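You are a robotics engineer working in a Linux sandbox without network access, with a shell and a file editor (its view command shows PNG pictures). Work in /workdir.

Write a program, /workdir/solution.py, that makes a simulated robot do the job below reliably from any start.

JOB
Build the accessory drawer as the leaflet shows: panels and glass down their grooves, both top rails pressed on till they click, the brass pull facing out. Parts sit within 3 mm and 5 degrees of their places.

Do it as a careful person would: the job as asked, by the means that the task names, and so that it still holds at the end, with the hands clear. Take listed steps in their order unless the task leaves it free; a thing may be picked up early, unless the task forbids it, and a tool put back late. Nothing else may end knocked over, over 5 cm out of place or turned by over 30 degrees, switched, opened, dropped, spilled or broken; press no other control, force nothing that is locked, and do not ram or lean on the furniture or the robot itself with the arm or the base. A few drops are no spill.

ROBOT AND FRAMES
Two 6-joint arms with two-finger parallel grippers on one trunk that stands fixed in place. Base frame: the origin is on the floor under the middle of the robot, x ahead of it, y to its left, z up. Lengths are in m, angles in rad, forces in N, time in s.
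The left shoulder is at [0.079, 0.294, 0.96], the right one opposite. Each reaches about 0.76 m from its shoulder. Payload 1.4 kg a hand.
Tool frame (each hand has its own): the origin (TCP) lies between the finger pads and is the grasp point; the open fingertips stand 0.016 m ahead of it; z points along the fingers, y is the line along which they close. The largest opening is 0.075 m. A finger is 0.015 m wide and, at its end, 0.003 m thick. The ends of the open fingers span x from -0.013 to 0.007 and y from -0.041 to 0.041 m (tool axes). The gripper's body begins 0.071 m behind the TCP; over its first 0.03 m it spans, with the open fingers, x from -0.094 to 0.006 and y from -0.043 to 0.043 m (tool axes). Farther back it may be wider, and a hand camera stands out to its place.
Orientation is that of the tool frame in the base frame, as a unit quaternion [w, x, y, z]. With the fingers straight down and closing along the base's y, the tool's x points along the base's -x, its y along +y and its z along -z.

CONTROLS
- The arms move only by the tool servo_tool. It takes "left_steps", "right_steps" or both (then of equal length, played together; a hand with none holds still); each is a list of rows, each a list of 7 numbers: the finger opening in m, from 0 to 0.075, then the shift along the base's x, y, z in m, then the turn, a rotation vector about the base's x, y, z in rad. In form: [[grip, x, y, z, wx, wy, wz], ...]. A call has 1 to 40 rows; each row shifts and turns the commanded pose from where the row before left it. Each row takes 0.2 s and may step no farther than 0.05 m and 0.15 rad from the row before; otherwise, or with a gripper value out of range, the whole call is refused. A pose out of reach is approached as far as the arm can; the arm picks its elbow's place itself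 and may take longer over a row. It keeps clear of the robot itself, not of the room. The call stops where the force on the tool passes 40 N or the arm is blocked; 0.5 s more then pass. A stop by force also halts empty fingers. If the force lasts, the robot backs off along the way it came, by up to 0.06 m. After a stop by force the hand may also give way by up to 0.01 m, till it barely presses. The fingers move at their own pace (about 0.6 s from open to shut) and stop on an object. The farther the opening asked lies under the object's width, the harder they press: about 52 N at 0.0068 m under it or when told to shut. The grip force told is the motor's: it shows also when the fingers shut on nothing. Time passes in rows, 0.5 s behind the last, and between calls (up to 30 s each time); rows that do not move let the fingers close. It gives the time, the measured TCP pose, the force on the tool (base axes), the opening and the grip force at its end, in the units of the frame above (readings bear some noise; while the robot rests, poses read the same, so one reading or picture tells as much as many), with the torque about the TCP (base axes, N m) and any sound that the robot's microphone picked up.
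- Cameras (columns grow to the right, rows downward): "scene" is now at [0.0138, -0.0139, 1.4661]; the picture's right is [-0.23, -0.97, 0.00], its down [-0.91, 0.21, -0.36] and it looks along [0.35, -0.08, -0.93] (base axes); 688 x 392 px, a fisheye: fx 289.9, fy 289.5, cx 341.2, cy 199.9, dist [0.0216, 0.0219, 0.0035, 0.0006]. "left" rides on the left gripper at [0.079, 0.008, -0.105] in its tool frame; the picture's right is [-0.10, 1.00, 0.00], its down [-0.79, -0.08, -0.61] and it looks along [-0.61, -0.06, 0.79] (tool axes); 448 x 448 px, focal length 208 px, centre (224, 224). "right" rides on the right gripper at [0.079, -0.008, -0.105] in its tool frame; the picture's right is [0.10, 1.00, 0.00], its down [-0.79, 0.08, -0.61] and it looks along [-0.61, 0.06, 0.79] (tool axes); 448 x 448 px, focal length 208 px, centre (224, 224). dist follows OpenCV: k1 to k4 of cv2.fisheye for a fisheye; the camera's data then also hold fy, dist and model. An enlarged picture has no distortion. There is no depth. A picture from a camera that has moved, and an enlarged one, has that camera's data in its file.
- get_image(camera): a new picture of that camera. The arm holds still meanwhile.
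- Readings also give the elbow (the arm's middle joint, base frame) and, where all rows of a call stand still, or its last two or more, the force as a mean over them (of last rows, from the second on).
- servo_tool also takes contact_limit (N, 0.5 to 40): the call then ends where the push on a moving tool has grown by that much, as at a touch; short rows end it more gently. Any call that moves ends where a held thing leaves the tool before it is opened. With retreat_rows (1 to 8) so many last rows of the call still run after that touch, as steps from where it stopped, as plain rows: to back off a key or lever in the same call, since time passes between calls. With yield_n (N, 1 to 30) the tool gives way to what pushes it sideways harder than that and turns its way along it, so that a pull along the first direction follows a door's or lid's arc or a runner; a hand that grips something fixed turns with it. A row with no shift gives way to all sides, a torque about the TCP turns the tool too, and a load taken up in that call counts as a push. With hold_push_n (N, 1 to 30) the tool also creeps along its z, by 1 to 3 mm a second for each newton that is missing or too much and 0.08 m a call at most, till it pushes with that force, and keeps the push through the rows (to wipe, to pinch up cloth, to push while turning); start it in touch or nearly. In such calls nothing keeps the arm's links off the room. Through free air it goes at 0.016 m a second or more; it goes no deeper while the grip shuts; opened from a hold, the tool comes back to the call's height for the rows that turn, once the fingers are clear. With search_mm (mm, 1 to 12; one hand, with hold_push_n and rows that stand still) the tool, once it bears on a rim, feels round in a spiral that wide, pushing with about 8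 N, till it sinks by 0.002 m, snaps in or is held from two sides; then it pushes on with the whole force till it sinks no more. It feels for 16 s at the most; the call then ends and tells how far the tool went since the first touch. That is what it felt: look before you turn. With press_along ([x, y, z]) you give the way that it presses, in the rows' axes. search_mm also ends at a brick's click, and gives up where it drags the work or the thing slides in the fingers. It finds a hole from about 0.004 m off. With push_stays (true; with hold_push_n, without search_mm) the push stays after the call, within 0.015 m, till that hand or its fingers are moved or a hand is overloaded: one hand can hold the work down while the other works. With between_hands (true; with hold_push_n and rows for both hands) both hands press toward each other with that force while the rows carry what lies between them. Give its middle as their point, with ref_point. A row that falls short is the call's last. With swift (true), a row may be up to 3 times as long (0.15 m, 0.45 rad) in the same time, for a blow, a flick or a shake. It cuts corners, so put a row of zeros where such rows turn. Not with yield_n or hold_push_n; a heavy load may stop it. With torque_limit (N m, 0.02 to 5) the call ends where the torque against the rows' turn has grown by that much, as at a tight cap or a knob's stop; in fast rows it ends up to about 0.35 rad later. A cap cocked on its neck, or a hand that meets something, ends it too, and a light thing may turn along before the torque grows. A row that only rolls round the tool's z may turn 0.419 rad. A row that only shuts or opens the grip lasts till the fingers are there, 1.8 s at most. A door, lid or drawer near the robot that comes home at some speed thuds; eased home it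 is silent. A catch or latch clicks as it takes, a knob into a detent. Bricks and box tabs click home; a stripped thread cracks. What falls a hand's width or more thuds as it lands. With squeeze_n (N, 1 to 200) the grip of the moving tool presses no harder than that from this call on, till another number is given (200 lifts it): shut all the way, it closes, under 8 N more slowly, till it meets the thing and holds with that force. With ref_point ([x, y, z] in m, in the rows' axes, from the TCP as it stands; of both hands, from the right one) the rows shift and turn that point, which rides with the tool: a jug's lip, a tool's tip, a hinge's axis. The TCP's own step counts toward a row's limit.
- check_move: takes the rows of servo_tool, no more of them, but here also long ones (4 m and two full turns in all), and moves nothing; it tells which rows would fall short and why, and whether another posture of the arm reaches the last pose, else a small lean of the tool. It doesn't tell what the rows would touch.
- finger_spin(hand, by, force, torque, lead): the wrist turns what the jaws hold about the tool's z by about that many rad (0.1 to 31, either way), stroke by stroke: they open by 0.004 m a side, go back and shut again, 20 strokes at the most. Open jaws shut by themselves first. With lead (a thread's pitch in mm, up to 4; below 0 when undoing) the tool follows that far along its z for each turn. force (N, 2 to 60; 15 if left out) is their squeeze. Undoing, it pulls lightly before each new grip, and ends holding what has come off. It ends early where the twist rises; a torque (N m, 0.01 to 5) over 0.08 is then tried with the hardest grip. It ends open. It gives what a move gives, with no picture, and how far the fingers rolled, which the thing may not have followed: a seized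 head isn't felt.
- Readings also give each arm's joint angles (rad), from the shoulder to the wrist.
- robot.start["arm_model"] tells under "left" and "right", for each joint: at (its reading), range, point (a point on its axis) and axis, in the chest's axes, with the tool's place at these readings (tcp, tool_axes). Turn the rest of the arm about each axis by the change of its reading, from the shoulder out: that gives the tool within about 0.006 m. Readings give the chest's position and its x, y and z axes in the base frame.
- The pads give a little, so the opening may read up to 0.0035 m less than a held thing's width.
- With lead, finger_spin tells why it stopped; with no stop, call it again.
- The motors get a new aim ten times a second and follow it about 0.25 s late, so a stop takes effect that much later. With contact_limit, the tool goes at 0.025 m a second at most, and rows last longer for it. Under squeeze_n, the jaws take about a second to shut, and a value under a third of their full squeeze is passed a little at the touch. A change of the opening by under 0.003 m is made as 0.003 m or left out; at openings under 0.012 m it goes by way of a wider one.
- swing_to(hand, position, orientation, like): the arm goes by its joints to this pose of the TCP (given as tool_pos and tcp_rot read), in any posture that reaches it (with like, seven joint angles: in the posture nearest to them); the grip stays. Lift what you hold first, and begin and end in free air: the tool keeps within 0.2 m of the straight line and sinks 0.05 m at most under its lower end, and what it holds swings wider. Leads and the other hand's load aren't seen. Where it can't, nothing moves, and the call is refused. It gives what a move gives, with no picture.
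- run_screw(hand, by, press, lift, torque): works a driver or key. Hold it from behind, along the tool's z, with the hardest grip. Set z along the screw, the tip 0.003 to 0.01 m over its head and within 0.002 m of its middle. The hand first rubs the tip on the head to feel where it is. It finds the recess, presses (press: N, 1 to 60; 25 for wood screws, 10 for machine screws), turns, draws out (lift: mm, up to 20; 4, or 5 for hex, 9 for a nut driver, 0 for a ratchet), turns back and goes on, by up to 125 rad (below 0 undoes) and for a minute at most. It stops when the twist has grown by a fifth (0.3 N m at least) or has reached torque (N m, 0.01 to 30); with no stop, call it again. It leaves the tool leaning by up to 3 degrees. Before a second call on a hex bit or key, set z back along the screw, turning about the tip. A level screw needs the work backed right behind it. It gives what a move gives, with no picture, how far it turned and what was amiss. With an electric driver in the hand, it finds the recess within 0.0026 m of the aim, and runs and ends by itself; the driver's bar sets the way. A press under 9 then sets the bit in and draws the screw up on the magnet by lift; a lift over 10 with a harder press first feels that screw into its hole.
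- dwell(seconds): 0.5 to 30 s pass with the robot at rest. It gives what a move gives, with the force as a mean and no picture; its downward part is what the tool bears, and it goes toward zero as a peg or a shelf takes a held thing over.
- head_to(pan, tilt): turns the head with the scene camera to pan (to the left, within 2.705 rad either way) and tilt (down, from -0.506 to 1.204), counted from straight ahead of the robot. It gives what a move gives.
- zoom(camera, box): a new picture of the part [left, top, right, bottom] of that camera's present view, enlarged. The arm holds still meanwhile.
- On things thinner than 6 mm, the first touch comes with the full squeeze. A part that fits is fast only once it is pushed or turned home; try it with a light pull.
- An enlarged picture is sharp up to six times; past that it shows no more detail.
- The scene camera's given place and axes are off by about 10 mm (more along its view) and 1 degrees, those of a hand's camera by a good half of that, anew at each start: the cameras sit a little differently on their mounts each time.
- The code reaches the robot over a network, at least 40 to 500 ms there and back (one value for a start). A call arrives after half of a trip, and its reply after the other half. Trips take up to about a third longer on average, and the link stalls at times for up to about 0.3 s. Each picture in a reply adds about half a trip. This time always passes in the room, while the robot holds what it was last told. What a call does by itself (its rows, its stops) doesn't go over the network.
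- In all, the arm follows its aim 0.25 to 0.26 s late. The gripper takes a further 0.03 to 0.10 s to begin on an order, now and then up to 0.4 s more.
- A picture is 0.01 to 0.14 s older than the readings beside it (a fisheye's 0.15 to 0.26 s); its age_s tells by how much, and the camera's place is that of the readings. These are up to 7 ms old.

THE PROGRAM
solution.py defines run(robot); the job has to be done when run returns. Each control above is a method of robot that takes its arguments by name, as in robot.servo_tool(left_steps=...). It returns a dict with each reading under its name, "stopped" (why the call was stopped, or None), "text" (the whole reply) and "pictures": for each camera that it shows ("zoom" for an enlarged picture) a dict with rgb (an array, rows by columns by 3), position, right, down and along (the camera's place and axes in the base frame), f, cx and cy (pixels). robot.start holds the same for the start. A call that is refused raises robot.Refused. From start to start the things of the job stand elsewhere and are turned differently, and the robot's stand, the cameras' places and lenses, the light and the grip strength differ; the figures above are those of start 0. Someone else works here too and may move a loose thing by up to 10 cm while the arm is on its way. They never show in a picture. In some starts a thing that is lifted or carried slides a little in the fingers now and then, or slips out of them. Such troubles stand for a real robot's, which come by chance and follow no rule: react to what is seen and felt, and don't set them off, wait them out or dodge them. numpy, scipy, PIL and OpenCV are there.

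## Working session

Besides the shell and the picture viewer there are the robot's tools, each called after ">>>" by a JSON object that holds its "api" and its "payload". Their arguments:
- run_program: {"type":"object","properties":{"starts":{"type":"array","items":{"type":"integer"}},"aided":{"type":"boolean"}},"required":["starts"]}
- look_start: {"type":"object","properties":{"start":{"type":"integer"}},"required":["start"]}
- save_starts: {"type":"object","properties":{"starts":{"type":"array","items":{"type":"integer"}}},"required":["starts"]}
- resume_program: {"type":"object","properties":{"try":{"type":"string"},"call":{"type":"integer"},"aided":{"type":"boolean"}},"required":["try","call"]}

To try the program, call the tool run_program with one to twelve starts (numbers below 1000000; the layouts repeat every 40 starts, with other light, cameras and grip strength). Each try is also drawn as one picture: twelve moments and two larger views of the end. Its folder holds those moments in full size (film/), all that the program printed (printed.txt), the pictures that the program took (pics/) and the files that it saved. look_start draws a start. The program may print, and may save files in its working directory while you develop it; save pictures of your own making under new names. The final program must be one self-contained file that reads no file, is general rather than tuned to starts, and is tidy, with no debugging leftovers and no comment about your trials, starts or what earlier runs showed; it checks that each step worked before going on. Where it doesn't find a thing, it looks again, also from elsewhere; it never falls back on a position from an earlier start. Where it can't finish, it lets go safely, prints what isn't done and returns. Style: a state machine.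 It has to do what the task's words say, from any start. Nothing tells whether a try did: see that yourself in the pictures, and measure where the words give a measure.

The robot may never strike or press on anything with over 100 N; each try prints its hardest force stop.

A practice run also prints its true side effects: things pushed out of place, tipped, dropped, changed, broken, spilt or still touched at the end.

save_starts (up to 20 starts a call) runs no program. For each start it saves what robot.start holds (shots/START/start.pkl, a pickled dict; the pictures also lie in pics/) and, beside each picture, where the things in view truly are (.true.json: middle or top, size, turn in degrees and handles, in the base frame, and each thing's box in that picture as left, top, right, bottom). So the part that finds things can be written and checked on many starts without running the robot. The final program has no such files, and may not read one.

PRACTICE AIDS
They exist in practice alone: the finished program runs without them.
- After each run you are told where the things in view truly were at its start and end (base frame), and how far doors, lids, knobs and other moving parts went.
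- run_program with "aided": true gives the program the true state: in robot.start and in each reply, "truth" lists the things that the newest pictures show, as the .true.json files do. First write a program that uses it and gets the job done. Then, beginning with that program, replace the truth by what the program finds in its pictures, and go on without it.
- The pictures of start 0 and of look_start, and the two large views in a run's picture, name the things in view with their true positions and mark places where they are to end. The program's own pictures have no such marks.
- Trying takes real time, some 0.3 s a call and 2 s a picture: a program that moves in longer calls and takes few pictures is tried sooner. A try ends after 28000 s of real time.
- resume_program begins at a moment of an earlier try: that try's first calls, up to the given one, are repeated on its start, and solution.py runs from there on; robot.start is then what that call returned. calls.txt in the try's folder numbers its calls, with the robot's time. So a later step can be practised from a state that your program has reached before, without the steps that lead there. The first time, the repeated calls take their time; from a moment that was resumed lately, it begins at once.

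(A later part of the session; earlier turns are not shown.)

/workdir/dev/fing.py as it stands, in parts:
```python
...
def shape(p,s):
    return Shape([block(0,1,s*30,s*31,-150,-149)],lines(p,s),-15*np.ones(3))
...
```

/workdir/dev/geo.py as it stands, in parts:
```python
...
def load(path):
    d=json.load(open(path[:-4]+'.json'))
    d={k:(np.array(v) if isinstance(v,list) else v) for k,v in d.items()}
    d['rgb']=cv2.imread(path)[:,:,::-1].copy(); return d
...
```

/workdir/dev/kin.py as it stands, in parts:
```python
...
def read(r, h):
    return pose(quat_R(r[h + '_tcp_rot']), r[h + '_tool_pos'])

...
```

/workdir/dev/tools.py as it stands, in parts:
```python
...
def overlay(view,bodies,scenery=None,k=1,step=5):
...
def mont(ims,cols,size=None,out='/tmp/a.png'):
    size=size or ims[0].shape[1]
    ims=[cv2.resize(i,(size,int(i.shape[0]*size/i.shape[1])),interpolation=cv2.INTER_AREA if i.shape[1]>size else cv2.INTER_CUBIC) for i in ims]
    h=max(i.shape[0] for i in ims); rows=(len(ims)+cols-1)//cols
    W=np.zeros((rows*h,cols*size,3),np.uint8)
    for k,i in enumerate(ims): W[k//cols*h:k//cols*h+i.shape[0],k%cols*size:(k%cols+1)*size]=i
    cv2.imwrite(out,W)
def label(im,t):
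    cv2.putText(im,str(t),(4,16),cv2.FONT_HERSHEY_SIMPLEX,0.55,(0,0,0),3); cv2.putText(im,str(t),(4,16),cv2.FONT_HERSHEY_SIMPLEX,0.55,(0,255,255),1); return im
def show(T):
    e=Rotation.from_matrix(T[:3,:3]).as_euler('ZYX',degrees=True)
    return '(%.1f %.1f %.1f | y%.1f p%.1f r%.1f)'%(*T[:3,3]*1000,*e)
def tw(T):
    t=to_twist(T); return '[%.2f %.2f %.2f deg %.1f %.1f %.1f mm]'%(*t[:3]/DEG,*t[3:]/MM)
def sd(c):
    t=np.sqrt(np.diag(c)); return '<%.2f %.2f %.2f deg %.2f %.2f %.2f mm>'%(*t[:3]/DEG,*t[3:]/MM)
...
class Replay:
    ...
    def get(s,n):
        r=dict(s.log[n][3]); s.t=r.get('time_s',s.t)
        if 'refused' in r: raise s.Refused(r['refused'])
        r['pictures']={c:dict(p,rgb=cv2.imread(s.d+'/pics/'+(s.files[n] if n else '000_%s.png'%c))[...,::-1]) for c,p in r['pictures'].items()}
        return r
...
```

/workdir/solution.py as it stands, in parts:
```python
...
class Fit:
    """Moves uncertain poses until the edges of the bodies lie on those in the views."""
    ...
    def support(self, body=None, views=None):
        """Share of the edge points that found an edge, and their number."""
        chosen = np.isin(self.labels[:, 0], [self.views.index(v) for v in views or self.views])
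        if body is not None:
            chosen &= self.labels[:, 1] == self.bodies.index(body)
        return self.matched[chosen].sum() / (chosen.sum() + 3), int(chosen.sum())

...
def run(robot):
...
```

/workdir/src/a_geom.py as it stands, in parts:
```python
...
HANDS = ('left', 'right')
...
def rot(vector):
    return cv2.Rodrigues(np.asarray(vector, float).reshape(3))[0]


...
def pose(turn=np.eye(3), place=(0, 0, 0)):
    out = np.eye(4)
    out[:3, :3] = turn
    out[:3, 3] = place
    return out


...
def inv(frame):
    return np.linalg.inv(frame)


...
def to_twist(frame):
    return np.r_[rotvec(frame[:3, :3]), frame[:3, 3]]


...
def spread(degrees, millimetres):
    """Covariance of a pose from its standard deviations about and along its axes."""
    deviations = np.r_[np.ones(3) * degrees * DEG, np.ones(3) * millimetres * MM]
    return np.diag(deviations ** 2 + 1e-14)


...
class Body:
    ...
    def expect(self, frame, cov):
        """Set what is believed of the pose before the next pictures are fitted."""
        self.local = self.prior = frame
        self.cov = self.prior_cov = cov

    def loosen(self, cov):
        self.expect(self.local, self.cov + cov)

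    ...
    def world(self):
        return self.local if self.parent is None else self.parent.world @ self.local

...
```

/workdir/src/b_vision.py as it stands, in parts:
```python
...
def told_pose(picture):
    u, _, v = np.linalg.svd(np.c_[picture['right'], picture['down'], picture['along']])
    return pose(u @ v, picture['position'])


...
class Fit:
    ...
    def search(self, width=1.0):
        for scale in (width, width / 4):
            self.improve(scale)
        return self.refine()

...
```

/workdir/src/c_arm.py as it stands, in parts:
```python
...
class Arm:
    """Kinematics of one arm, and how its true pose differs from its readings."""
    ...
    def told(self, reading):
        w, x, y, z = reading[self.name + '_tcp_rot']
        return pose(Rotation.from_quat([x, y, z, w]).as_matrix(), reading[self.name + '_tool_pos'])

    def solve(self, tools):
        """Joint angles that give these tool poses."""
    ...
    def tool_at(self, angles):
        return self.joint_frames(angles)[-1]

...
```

View /workdir/runs/010_start5/film.png

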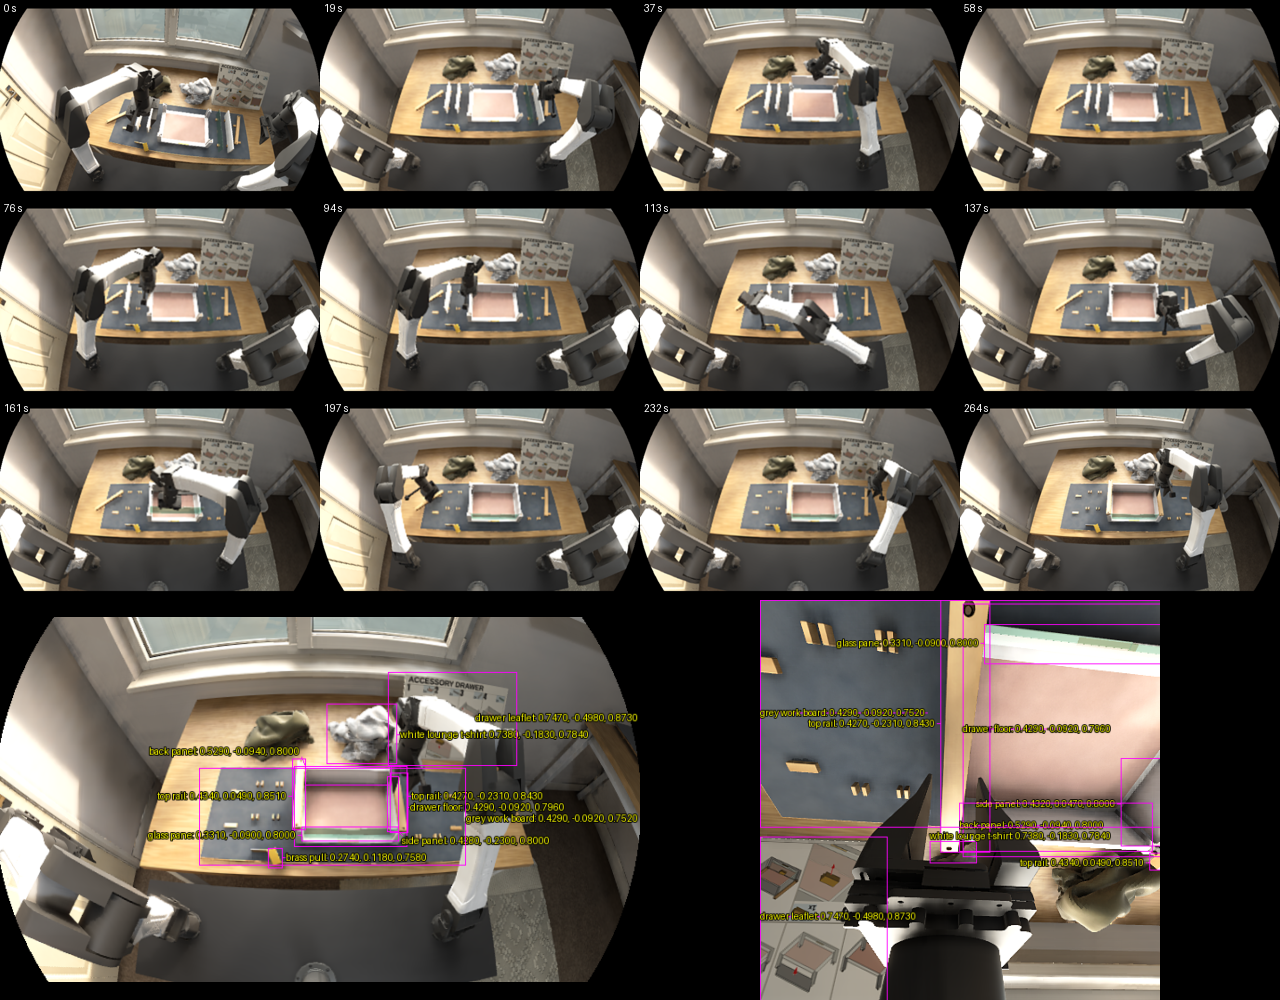

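```bash
cd /workdir && cat > /tmp/t10.py <<'E'
exec(open('/workdir/dev/tools.py').read())
R=Replay(sys.argv[1]); L=R.log
np.set_printoptions(precision=1,suppress=True,linewidth=170,formatter={'float':lambda v:'%6.1f'%v})
h=sys.argv[2]
a=Arm(h,R.start); C=a.told(R.start); qc0=q0=a.solve(C)
for n,name,ar,r in L:
    if name=='servo_tool' and h+'_steps' in ar:
        for row in ar[h+'_steps']: C=pose(rot(row[4:])@C[:3,:3],C[:3,3]+row[1:4])
        qc=a.solve(C); q=a.solve(a.told(r))
        if int(sys.argv[3])<=n<=int(sys.argv[4]): print('%3d'%n,'dcmd',(qc-qc0)*1000,'lag',(qc-q)*1000,(C-a.told(r))[:3,3]*1000)
        qc0,q0=qc,q
E
python3 /tmp/t10.py runs/010_start5 right 15 62; python3 /tmp/t10.py runs/010_start5 right 260 310;  python3 - <<'E'
exec(open('/workdir/dev/tools.py').read())
R=Replay('/workdir/runs/010_start5')
mont([label(list(R.get(n)['pictures'].values())[0]['rgb'][...,::-1].copy(),n) for n in (214,243,244,245,191,292,293,294)],4,500)
E
```

```text
 18 dcmd [1017.7  495.9   75.6 -610.9  -98.3 -179.3] lag [   5.2    4.5    0.5   -2.2   -0.1    1.0] [   0.3    1.9   -1.5]
 20 dcmd [   8.5   91.5   -7.0 -100.7  -16.7  -33.4] lag [   1.9    3.7    1.5  -10.6   -4.5   -4.4] [   1.7    0.9   -0.9]
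 22 dcmd [  -0.3   97.0   69.6 -176.8   -5.1   -3.5] lag [   0.6    3.4   13.9  -20.4   -7.3   -1.9] [  -1.1    1.7   -3.2]
 24 dcmd [  -1.6   -1.3   10.5   -4.8   -2.6    2.0] lag [   1.0    2.6    3.4   -6.5   -1.5   -0.0] [  -0.1    0.7   -1.3]
 26 dcmd [   0.0    0.0    0.0    0.0    0.0    0.0] lag [   0.9    1.3    4.4   -7.2   -6.2   -0.9] [  -0.0    1.4   -1.0]
 28 dcmd [  -0.0  -79.7  -44.5  124.2   -0.0   -0.0] lag [   3.3  -12.5   -4.5   -6.0   -6.1    0.7] [   5.0    1.1    6.1]
 29 dcmd [ 552.5  662.8 -1450.8 1085.8 -365.0 -1009.2] lag [   1.7    2.9  -30.5   15.1   -5.6   -4.7] [   1.9    2.5    6.9]
 33 dcmd [   2.4  -11.5   63.4  -56.0   -6.6   11.3] lag [   2.6   -3.6  -12.2    2.6   -6.7    3.8] [   1.0    3.0    5.4]
 37 dcmd [   2.7  -10.0   48.3  -39.7    0.5   11.9] lag [   3.1  -11.5   -2.3   -6.5   -6.3   10.4] [   1.1    3.3    6.8]
 41 dcmd [   1.0   -9.8   16.3  -14.4    1.1    6.7] lag [   3.2   -7.1  -18.4    4.6   -4.5    4.0] [   2.2    3.3    8.8]
 45 dcmd [   0.2    2.8  -12.6    8.1    1.8   -4.9] lag [   2.1   -3.1  -14.3    4.5   -4.2    2.9] [   1.4    2.4    5.6]
 49 dcmd [   0.0   -3.0   64.9  -61.9    0.0    0.0] lag [   1.2   -4.1   -6.7   -3.7   -3.6   -0.6] [   2.2    2.0    4.2]
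 53 dcmd [   0.1    8.1   96.4 -104.6    0.0    0.1] lag [   1.3   -2.3   -3.3   -7.0   -2.8   -1.0] [   2.2    2.0    2.4]
 57 dcmd [   0.1   25.8   81.1 -107.0    0.0    0.1] lag [   0.5    4.4  -12.9    0.3   -6.3   -4.0] [   2.6    2.2    1.7]
 61 dcmd [   0.0    0.0    0.0    0.0    0.0    0.0] lag [   1.3    2.6  -11.4    3.1   -2.3   -2.8] [   1.8    1.7    1.9]
 62 dcmd [  -0.1  -29.8 -105.8  135.6   -0.0   -0.1] lag [   2.4   -4.4   -5.6    4.6   -2.4   -4.7] [   0.3    1.8    3.7]
262 dcmd [ 881.2 1191.2 -823.3   20.3   -8.5 -130.0] lag [   4.3   -0.2    5.7   -0.6   -0.6   -1.3] [  -0.8    2.3   -1.1]
264 dcmd [  17.5   94.5  -29.4  -10.2   24.0   22.1] lag [   0.4   -2.1   10.8   -6.4    4.7    5.8] [  -1.7    0.2   -1.5]
266 dcmd [  -5.5   26.9   29.8  -55.3    2.5    4.6] lag [  -3.5    3.8    5.1   -3.5   -0.6    1.9] [  -2.0   -0.7   -2.6]
268 dcmd [  -6.2    2.6   -2.0   -0.4   -6.2   -4.6] lag [  -1.0    4.3   -2.0    1.6    1.1    3.9] [  -0.7   -0.2   -1.3]
270 dcmd [   0.0    0.0    0.0    0.0    0.0    0.0] lag [  -1.7   -0.9    7.8   -4.5   -1.3    3.2] [  -1.5    0.2   -1.3]
272 dcmd [  -0.1  -48.5  -35.2   83.7   -0.0   -0.1] lag [  -3.8  -15.4   10.7   -3.6    0.3    1.0] [  -0.7   -1.5    4.0]
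273 dcmd [ 519.4 -318.3  197.3  107.1  -27.4  270.5] lag [  -1.4  -13.4   16.7  -10.2   -0.3    1.3] [  -1.3   -0.6    0.9]
277 dcmd [  -0.6   19.8   40.2  -55.2  -14.9   -7.0] lag [   2.5    4.1    1.2   -1.2   -2.0   -1.3] [  -0.7    1.1   -1.7]
281 dcmd [   1.1   22.2   -1.2   -8.3    1.2   -1.6] lag [   1.8    7.7   -2.2    3.0   -1.5    3.3] [  -0.9    0.9   -2.1]
285 dcmd [   1.2    1.2    3.5   -1.9    1.2    4.2] lag [   1.8    1.5    3.4   -1.8   -1.1    6.6] [  -0.9    1.0   -1.3]
289 dcmd [   0.9   -8.2    8.2   -6.3    1.4    3.0] lag [   0.8   -8.1    7.6   -5.0   -1.4    1.7] [  -0.5    0.5    1.2]
293 dcmd [   0.1    7.1   13.1  -20.2   -0.0    0.0] lag [   1.9   -1.6    9.5   -4.8    1.3    0.7] [  -1.8    0.3   -1.5]
297 dcmd [   0.1    6.3   10.5  -16.7   -0.0    0.0] lag [   0.2    1.7   10.4   -7.2   -1.1    0.9] [  -1.8   -0.0   -2.9]
301 dcmd [   0.1    7.9   12.0  -19.9   -0.0    0.1] lag [   0.8    9.9   19.9  -22.8    0.6    1.4] [  -2.1   -0.1   -8.4]
305 dcmd [   0.0    0.0    0.0    0.0    0.0    0.0] lag [   1.9   12.2   20.3  -25.5    0.6    2.5] [  -1.9    0.4   -9.4]
306 dcmd [  -0.4  -44.5  -92.1  136.6   -0.0   -0.4] lag [   1.7   -8.9    0.9   -1.4   -0.8    2.5] [   0.6    1.0    2.9]Traceback (most recent call last):
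  File "<stdin>", line 3, in <module>
IndexError: list index out of range
```

View /tmp/a.png

```text
The path /tmp/a.png does not exist. Please provide a valid path.
```

```bash
cd /workdir && cat > /tmp/t11.py <<'E'
exec(open('/workdir/dev/tools.py').read())
R=Replay('runs/010_start5'); L=R.log
for h in HANDS:
    a=Arm(h,R.start); M=R.start['arm_model'][h]
    Q=[];J=[];T=[];Cm=[]
    for k,(n,name,ar,r) in enumerate(L[:-1]):
        if name=='servo_tool' and h+'_steps' in ar and h in L[k+1][3].get('pictures',{}):
            Q.append(a.solve(a.told(r))); J.append(np.array(r[h+'_joint angles'])[a.JOINTS]); T.append(a.told(r)); Cm.append(told_pose(L[k+1][3]['pictures'][h]))
    Q,J=np.array(Q),np.array(J)
    sg=np.sign([np.polyfit(J[:,i],Q[:,i],1)[0] for i in range(6)]); off=(Q-sg*J).mean(0)
    print(h,sg,off,(Q-sg*J).std(0)*1000,len(Q))
    tool=pose(np.array(M['tool_axes']).T,M['tcp']+np.array(R.start['chest position']))
    print(a.solve(tool)-sg*np.array(M['at'])[a.JOINTS],M['at'])
    F=[a.tool_at(sg*j+off) for j in J]
    for nm,A,B in (('fk-tool',F,T),('fk-cam',F,Cm),('tool-cam',T,Cm)):
        d=[inv(x)@y for x,y in zip(A,B)]; d=np.array([to_twist(inv(d[0])@x) for x in d]); print(nm,d.std(0)*1000,np.diff(d,axis=0).std(0)*707)
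mont([label(list(R.get(n)['pictures'].values())[0]['rgb'][...,::-1].copy(),n) for n in (214,241,242,243,189,290,291,292)],4,500)
E
python3 /tmp/t11.py
```

```text
left [-1.  1.  1.  1. -1. -1.] [-0.    -0.    -0.239  0.239  1.57   0.   ] [0.715 1.176 1.812 1.781 1.041 0.959] 28
[-0.     0.    -0.24   0.24   1.571 -0.   ] [0.54559, 0.27698, 0.0, 1.54095, 1.32261, 1.56539, 0.54297]
fk-tool [1.258 1.063 0.974 0.277 0.276 0.273] [1.235 0.938 0.866 0.232 0.286 0.32 ]
fk-cam [1.112 1.048 0.928 0.35  0.229 0.339] [1.094 0.875 0.738 0.278 0.2   0.287]
tool-cam [0.953 1.183 1.044 0.297 0.248 0.266] [0.834 1.101 0.945 0.24  0.249 0.205]
right [1. 1. 1. 1. 1. 1.] [ 0.    -0.    -0.24   0.24  -1.57   0.001] [0.776 1.343 1.749 1.823 1.336 1.22 ] 56
[ 0.     0.    -0.241  0.24  -1.571  0.   ] [-0.5709, 0.07592, 0.0, 1.64724, 1.41215, 1.58162, -0.57125]
fk-tool [1.301 1.311 1.105 0.318 0.252 0.27 ] [1.335 1.223 0.913 0.308 0.234 0.271]
fk-cam [1.767 1.106 0.975 0.483 0.442 0.603] [1.108 0.87  0.715 0.247 0.293 0.295]
tool-cam [1.578 1.026 0.892 0.46  0.45  0.572] [1.012 0.97  0.812 0.231 0.324 0.293]
```

View /tmp/a.png

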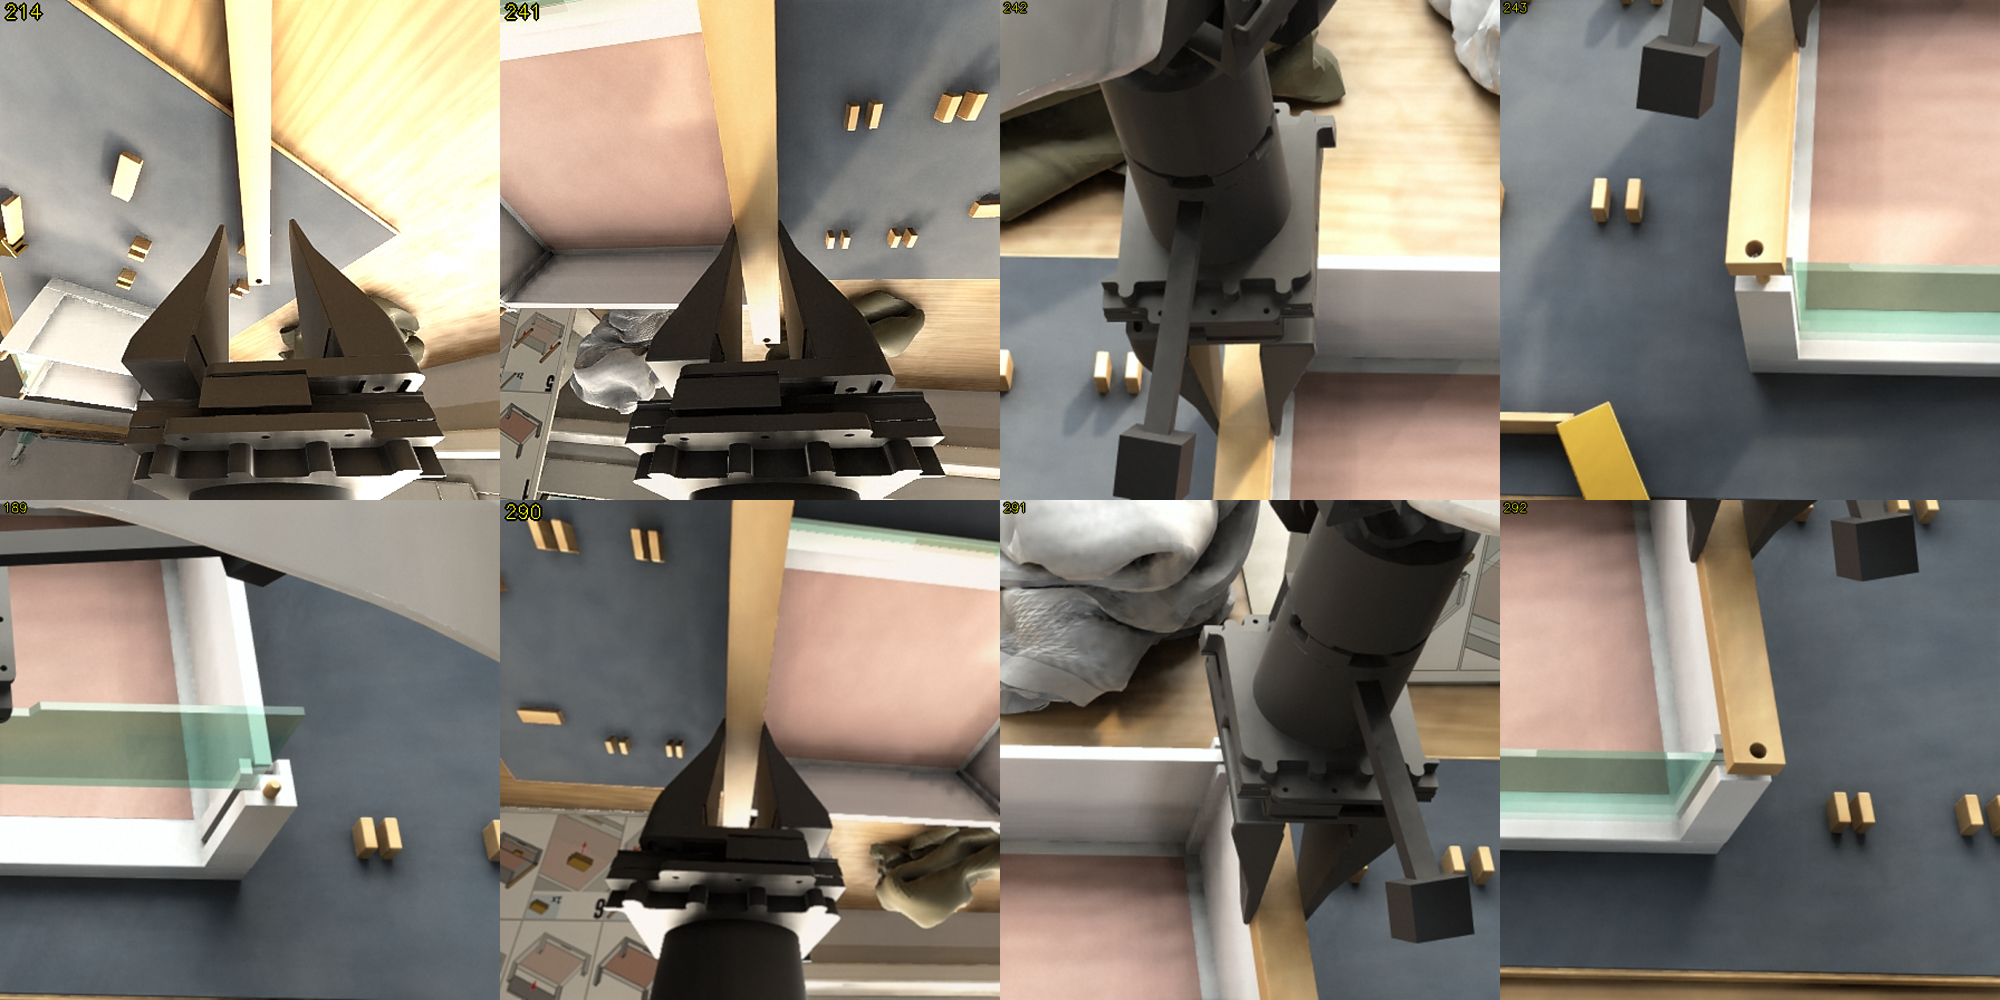

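```bash
cd /workdir && cat > dev/replay.py <<'E'
# usage: replay.py rundir cols size n1 n2 ... [cur]  -> overlays of the fits that ended at these calls
exec(open('/workdir/dev/tools.py').read())
d=sys.argv[1]; cur='cur' in sys.argv; verbose='v' in sys.argv
cols,size=int(sys.argv[2]),int(sys.argv[3]); NS=[int(a) for a in sys.argv[4:] if a.isdigit()]
src=open('/workdir/solution.py' if cur else d+'/solution.py').read()
exec(compile(src,'solution.py','exec'))
R=Replay(d); Recorder=lambda r:r
log=(lambda *a: print(*a) if R.n>=min(NS)-3 else None) if verbose else (lambda *a:None)
IM={}; FITS={}
_ref=Fit.refine
def refine(self):
    _ref(self)
    if R.n in NS:
        FITS[R.n]=self
        IM[R.n]=[label(overlay(v,self.bodies,self.scenery,k=size/v.size[0],step=8),'%d %.2f'%(R.n,self.support(None,[v])[0])) for v in self.views]
    return self
Fit.refine=refine
R.log=R.log[:max(NS)+1]
try: run(R)
except EndOfLog as e: print('end',e)
mont([i for n in NS for i in IM.get(n,[])],cols,size)
E
python3 dev/replay.py runs/010_start5 3 660 56 300
```

```text
end (301, 'servo_tool')
```

View /tmp/a.png

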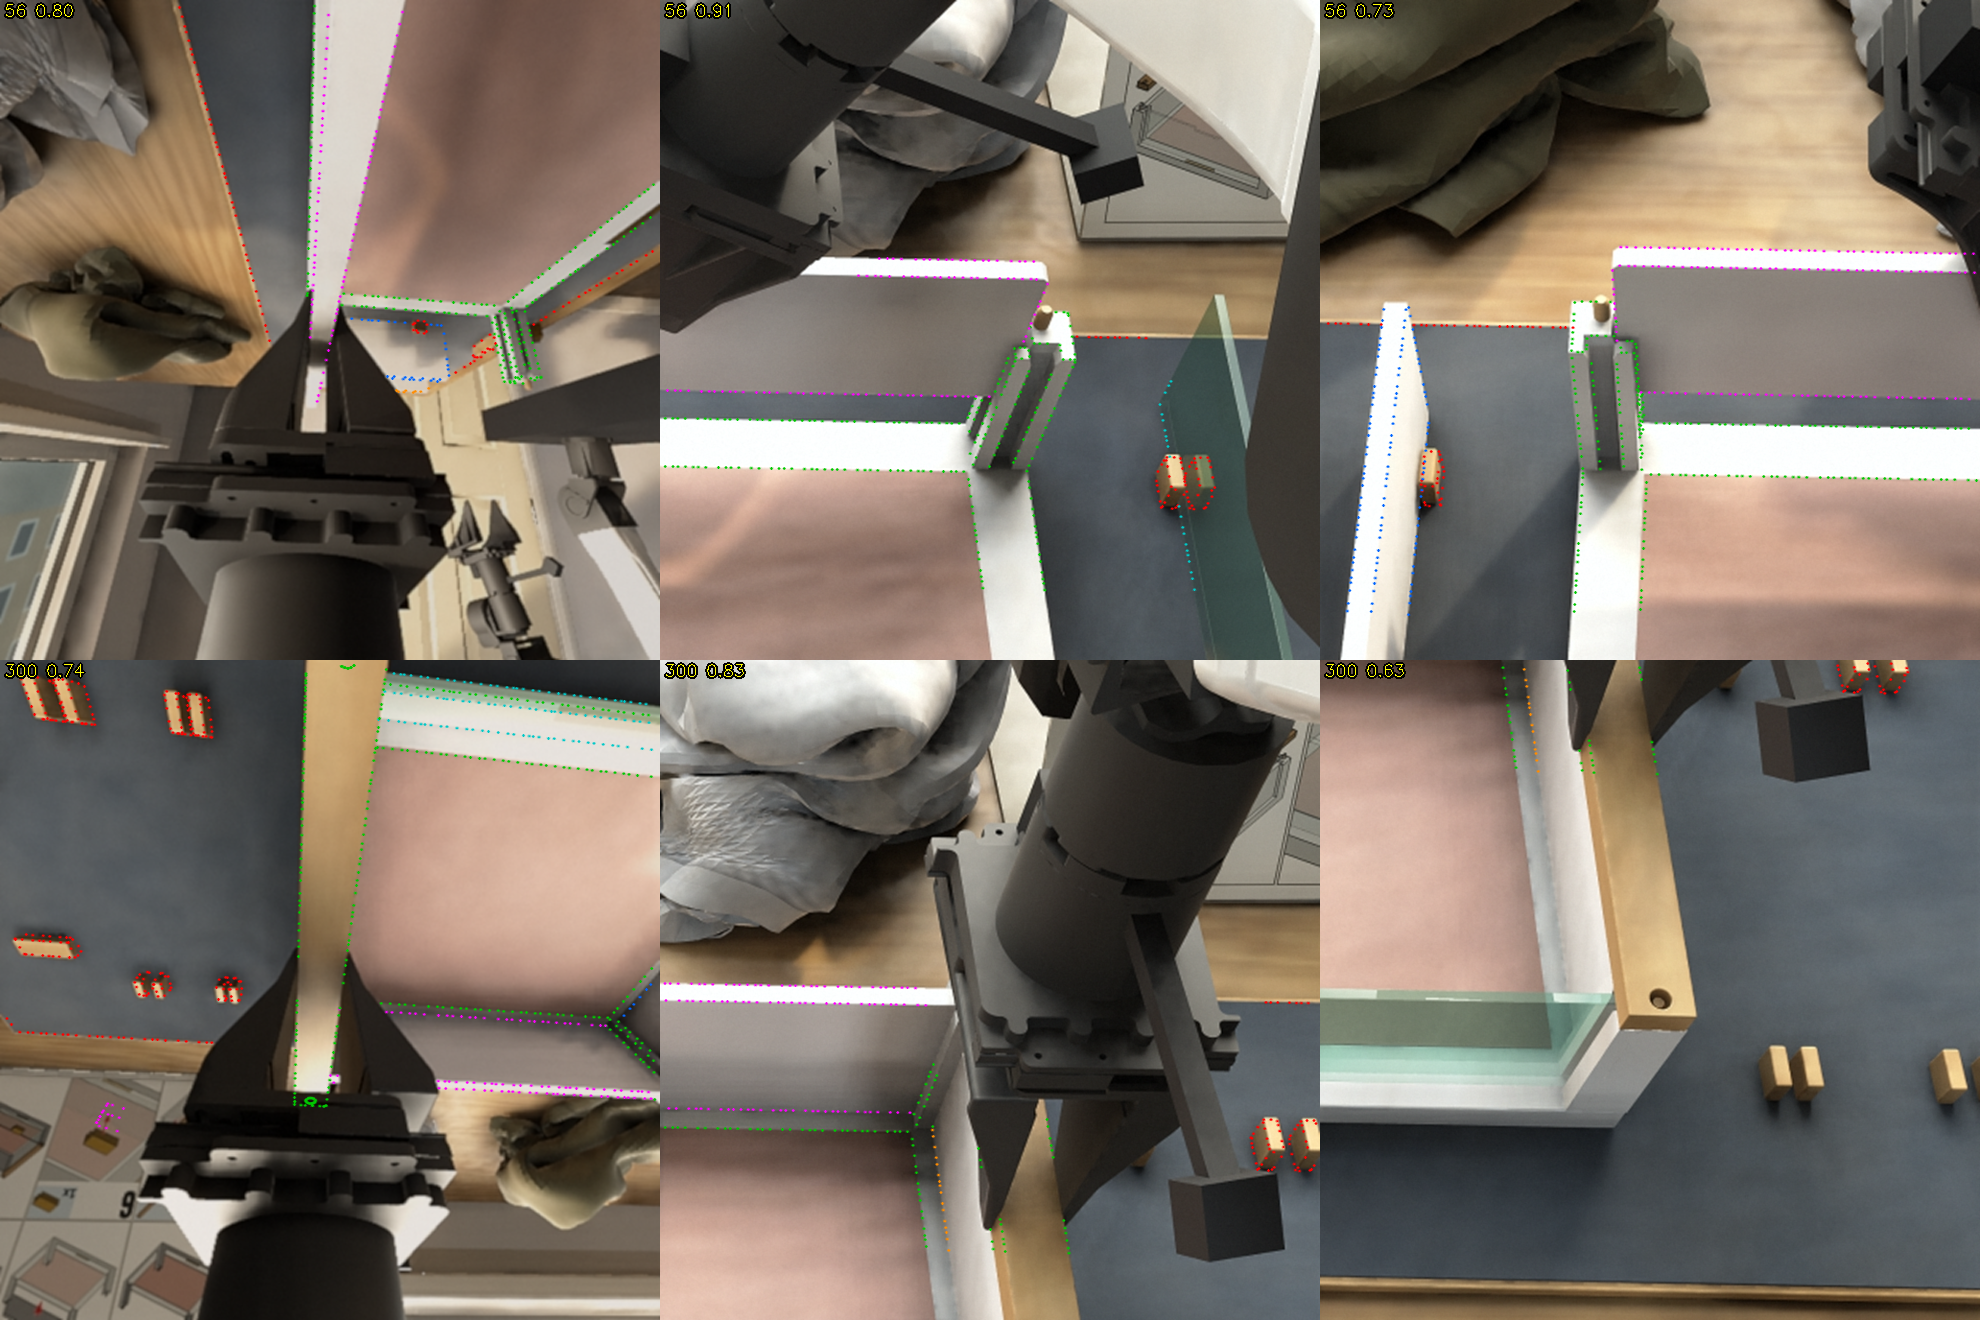

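```bash
cd /workdir && cat > /tmp/t12.py <<'E'
import sys
sys.argv='x runs/010_start5 3 660 52 56 150 154 202 251 300 304'.split()
s=open('/workdir/dev/replay.py').read()
s=s.replace("        FITS[R.n]=self\n","        import copy; FITS[R.n]=copy.deepcopy(self)\n")
exec(s)
pickle.dump(FITS,open('/tmp/fits.pkl','wb'))
E
python3 /tmp/t12.py; cat > /tmp/t13.py <<'E'
exec(open('/workdir/dev/tools.py').read())
FITS=pickle.load(open('/tmp/fits.pkl','rb')); ims=[]
for n,F in FITS.items():
    hand,part,dr=F.unknowns; sc=[b for b in F.scenery if b.shape.half[2]<1]
    seat=min((s@t for s in part.seats for t in part.turns),key=lambda s:abs(dr.world@s-part.world).sum())
    print(n,part.name,'was',tw(inv(dr.world@seat)@part.world),show(dr.world))
    part.loosen(spread(.5,2)); dr.loosen(spread([0,0,.3],[1,1,0]))
    f=Fit(F.views[1:],[part,dr],[part,dr],sc).search()
    print('   head only',tw(inv(dr.world@seat)@part.world),show(dr.world),sd(part.cov))
    if n in(56,251): ims+=[overlay(v,[part,dr],sc) for v in F.views[1:]]
    h0=hand.world
    for nm,b in (('drawer',[dr]),('board',F.bodies[:1])):
        hand.expect(h0,spread(1,3)); f=Fit(F.views[:1],b,[hand],sc).search(.3); print('   ',nm,tw(inv(h0)@hand.world),sd(hand.cov),f.support())
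E
python3 /tmp/t13.py
```

```text
end (305, 'servo_tool')
52 back panel was [-0.09 -0.20 -0.06 deg 1.3 0.1 64.4 mm] (418.7 -92.1 748.0 | y-91.0 p-0.0 r0.0)
   head only [-0.05 -0.27 0.01 deg 1.2 -0.0 64.3 mm] (418.7 -92.1 748.0 | y-91.0 p-0.0 r0.0) <0.10 0.28 0.23 deg 0.14 0.50 0.62 mm>
    drawer [-0.09 0.07 -0.02 deg -0.5 0.1 0.8 mm] <0.35 0.31 0.20 deg 1.57 0.79 1.40 mm> (np.float64(0.916030534351145), 259)
    board [-0.17 -0.11 0.22 deg -0.5 -0.6 -1.1 mm] <0.43 0.32 0.28 deg 2.31 1.84 1.81 mm> (np.float64(0.8492063492063492), 123)
56 back panel was [-0.19 -0.16 -0.06 deg 1.7 0.1 39.0 mm] (418.9 -92.0 748.0 | y-91.1 p-0.0 r0.0)
   head only [-0.19 -0.19 -0.02 deg 1.7 0.1 38.9 mm] (418.9 -92.0 748.0 | y-91.1 p-0.0 r0.0) <0.11 0.34 0.27 deg 0.20 0.67 0.87 mm>
    drawer [-0.12 0.05 -0.01 deg -0.4 -0.0 0.7 mm] <0.33 0.31 0.20 deg 1.51 0.60 1.40 mm> (np.float64(0.9163498098859315), 260)
    board [-0.15 -0.03 0.20 deg -0.2 -0.3 -0.9 mm] <0.43 0.34 0.28 deg 2.32 1.72 1.78 mm> (np.float64(0.9024390243902439), 120)
150 second side panel was [-0.07 0.02 -0.05 deg 0.9 0.0 60.6 mm] (419.0 -92.0 748.0 | y-91.1 p-0.0 r0.0)
   head only [-0.14 -0.11 -0.01 deg 0.3 0.1 60.8 mm] (418.7 -92.0 748.0 | y-91.0 p-0.0 r0.0) <0.15 0.41 0.12 deg 0.94 0.55 1.49 mm>
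    drawer [-0.26 -0.20 0.06 deg 0.2 -0.3 -0.5 mm] <0.18 0.26 0.18 deg 0.17 0.29 0.93 mm> (np.float64(0.7032967032967034), 270)
    board [0.05 -0.22 0.24 deg 0.5 -0.1 -0.4 mm] <0.47 0.39 0.36 deg 1.83 1.78 2.64 mm> (np.float64(0.6907894736842105), 149)
154 second side panel was [-0.39 0.43 -0.06 deg -1.1 0.0 29.7 mm] (419.0 -92.0 748.0 | y-91.0 p-0.0 r0.0)
   head only [-0.43 0.40 0.07 deg -0.0 -0.1 29.9 mm] (418.1 -91.9 748.0 | y-91.2 p-0.0 r0.0) <0.18 0.69 0.31 deg 1.54 0.62 1.68 mm>
    drawer [-0.03 0.52 0.11 deg 0.7 0.3 0.3 mm] <0.16 0.21 0.15 deg 0.15 0.21 0.48 mm> (np.float64(0.8052805280528053), 300)
    board [-0.20 -0.23 0.09 deg 1.2 -0.3 -2.1 mm] <0.25 0.28 0.27 deg 0.53 0.96 1.67 mm> (np.float64(0.7391304347826086), 227)
202 glass pane was [-0.13 0.44 0.03 deg 1.4 -0.0 33.9 mm] (419.0 -91.1 748.0 | y-91.1 p-0.0 r0.0)
   head only [-0.79 -0.37 -0.28 deg -0.2 0.4 31.3 mm] (417.7 -91.1 748.0 | y-91.1 p-0.0 r0.0) <0.10 0.56 0.24 deg 0.28 0.61 1.38 mm>
    drawer [0.18 0.05 0.02 deg -0.2 1.5 0.6 mm] <0.41 0.31 0.16 deg 1.29 0.63 1.40 mm> (np.float64(0.8835341365461847), 246)
    board [-0.01 0.10 0.07 deg 0.0 -0.1 0.1 mm] <0.73 0.61 0.27 deg 3.00 1.88 2.53 mm> (np.float64(0.9473684210526315), 73)
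251 first top rail was [0.52 0.50 -0.10 deg -0.8 -0.2 10.6 mm] (419.2 -91.3 748.0 | y-90.9 p0.0 r0.0)
   head only [0.80 0.31 -0.04 deg -2.6 -1.5 10.9 mm] (417.8 -91.0 748.0 | y-91.1 p0.0 r0.0) <0.55 0.55 0.16 deg 0.88 0.28 1.86 mm>
    drawer [0.11 0.10 0.31 deg 0.5 0.4 0.4 mm] <0.35 0.60 0.18 deg 1.25 1.61 1.38 mm> (np.float64(0.7887323943661971), 139)
    board [0.09 0.17 0.31 deg 0.9 -0.4 -0.5 mm] <0.38 0.25 0.20 deg 0.72 0.69 1.35 mm> (np.float64(0.8053435114503816), 259)
300 second top rail was [-0.11 0.04 -0.13 deg -1.2 -0.6 1.7 mm] (418.7 -92.1 748.0 | y-91.1 p-0.0 r0.0)
   head only [0.38 0.32 -0.02 deg -0.1 -0.2 1.0 mm] (418.0 -92.0 748.0 | y-91.2 p-0.0 r0.0) <0.57 0.47 0.17 deg 0.71 0.53 1.51 mm>
    drawer [-0.06 0.20 -0.02 deg -0.2 0.3 0.5 mm] <0.33 0.46 0.10 deg 0.91 0.39 1.17 mm> (np.float64(0.9270833333333334), 189)
    board [-0.17 -0.08 -0.35 deg 1.0 -0.3 0.4 mm] <0.35 0.24 0.17 deg 0.74 0.60 1.33 mm> (np.float64(0.8065573770491803), 302)
304 second top rail was [-0.18 0.20 -0.14 deg -1.4 -0.5 1.2 mm] (418.7 -92.1 748.0 | y-91.1 p-0.0 r0.0)
   head only [0.33 0.42 -0.06 deg -0.1 -0.1 0.6 mm] (418.3 -92.0 748.0 | y-91.2 p-0.0 r0.0) <0.57 0.46 0.17 deg 0.71 0.53 1.52 mm>
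    drawer [-0.07 0.28 -0.05 deg -0.4 0.4 0.3 mm] <0.33 0.46 0.10 deg 0.90 0.40 1.17 mm> (np.float64(0.927461139896373), 190)
    board [-0.13 0.02 -0.37 deg 1.1 -0.1 0.2 mm] <0.35 0.24 0.17 deg 0.74 0.60 1.33 mm> (np.float64(0.7850162866449512), 304)
```

```bash
cd /workdir && ls -la . src dev && wc -l src/*.py dev/*.py
```

```text
.:
total 92
drwxr-xr-x  8 agent agent  4096 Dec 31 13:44 .
drwxr-xr-x 22 root  root   4096 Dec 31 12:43 ..
drwxr-xr-x  2 agent agent  4096 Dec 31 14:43 dev
drwxr-xr-x  2 agent agent  4096 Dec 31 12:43 pics
drwxr-xr-x 24 agent agent  4096 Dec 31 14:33 runs
drwxr-xr-x 42 agent agent  4096 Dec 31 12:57 shots
-rw-r--r--  1 agent agent 56947 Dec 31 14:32 solution.py
drwxr-xr-x  2 agent agent  4096 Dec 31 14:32 src
drwxr-xr-x  3 agent agent  4096 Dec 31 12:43 start0

dev:
total 99984
drwxr-xr-x 2 agent agent      4096 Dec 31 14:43 .
drwxr-xr-x 8 agent agent      4096 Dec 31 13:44 ..
-rw-r--r-- 1 agent agent 102296180 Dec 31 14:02 det.pkl
-rw-r--r-- 1 agent agent      1395 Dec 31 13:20 e1.py
-rw-r--r-- 1 agent agent      1928 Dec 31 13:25 e2.py
-rw-r--r-- 1 agent agent      2208 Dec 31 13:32 e3.py
-rw-r--r-- 1 agent agent       773 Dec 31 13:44 e4.py
-rw-r--r-- 1 agent agent       851 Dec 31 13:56 e5.py
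-rw-r--r-- 1 agent agent      3081 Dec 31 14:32 e6.py
-rw-r--r-- 1 agent agent      2655 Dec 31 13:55 fing.py
-rw-r--r-- 1 agent agent       857 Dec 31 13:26 g1.py
-rw-r--r-- 1 agent agent      1425 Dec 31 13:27 g2.py
-rw-r--r-- 1 agent agent      3405 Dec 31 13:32 g3.py
-rw-r--r-- 1 agent agent      7384 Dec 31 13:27 geo.py
-rw-r--r-- 1 agent agent      1194 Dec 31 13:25 kin.py
-rw-r--r-- 1 agent agent       559 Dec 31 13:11 mont.py
-rw-r--r-- 1 agent agent      3699 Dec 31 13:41 reach.py
-rw-r--r-- 1 agent agent      1272 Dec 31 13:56 rec.py
-rw-r--r-- 1 agent agent       945 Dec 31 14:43 replay.py
-rw-r--r-- 1 agent agent      4389 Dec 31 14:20 tools.py

src:
total 72
drwxr-xr-x 2 agent agent  4096 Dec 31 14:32 .
drwxr-xr-x 8 agent agent  4096 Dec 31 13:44 ..
-rw-r--r-- 1 agent agent 11506 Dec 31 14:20 a_geom.py
-rw-r--r-- 1 agent agent 14807 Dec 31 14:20 b_vision.py
-rw-r--r-- 1 agent agent  8575 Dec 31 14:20 c_arm.py
-rw-r--r-- 1 agent agent  9531 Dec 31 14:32 d_world.py
-rw-r--r-- 1 agent agent  3305 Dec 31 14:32 e_move.py
-rw-r--r-- 1 agent agent  4870 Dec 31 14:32 f_plan.py
  315 src/a_geom.py
  275 src/b_vision.py
  163 src/c_arm.py
  198 src/d_world.py
   77 src/e_move.py
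   91 src/f_plan.py
   25 dev/e1.py
   31 dev/e2.py
   35 dev/e3.py
   14 dev/e4.py
   16 dev/e5.py
   50 dev/e6.py
   50 dev/fing.py
   15 dev/g1.py
   29 dev/g2.py
   55 dev/g3.py
  119 dev/geo.py
   42 dev/kin.py
   12 dev/mont.py
   52 dev/reach.py
   30 dev/rec.py
   21 dev/replay.py
   84 dev/tools.py
 1799 total
```

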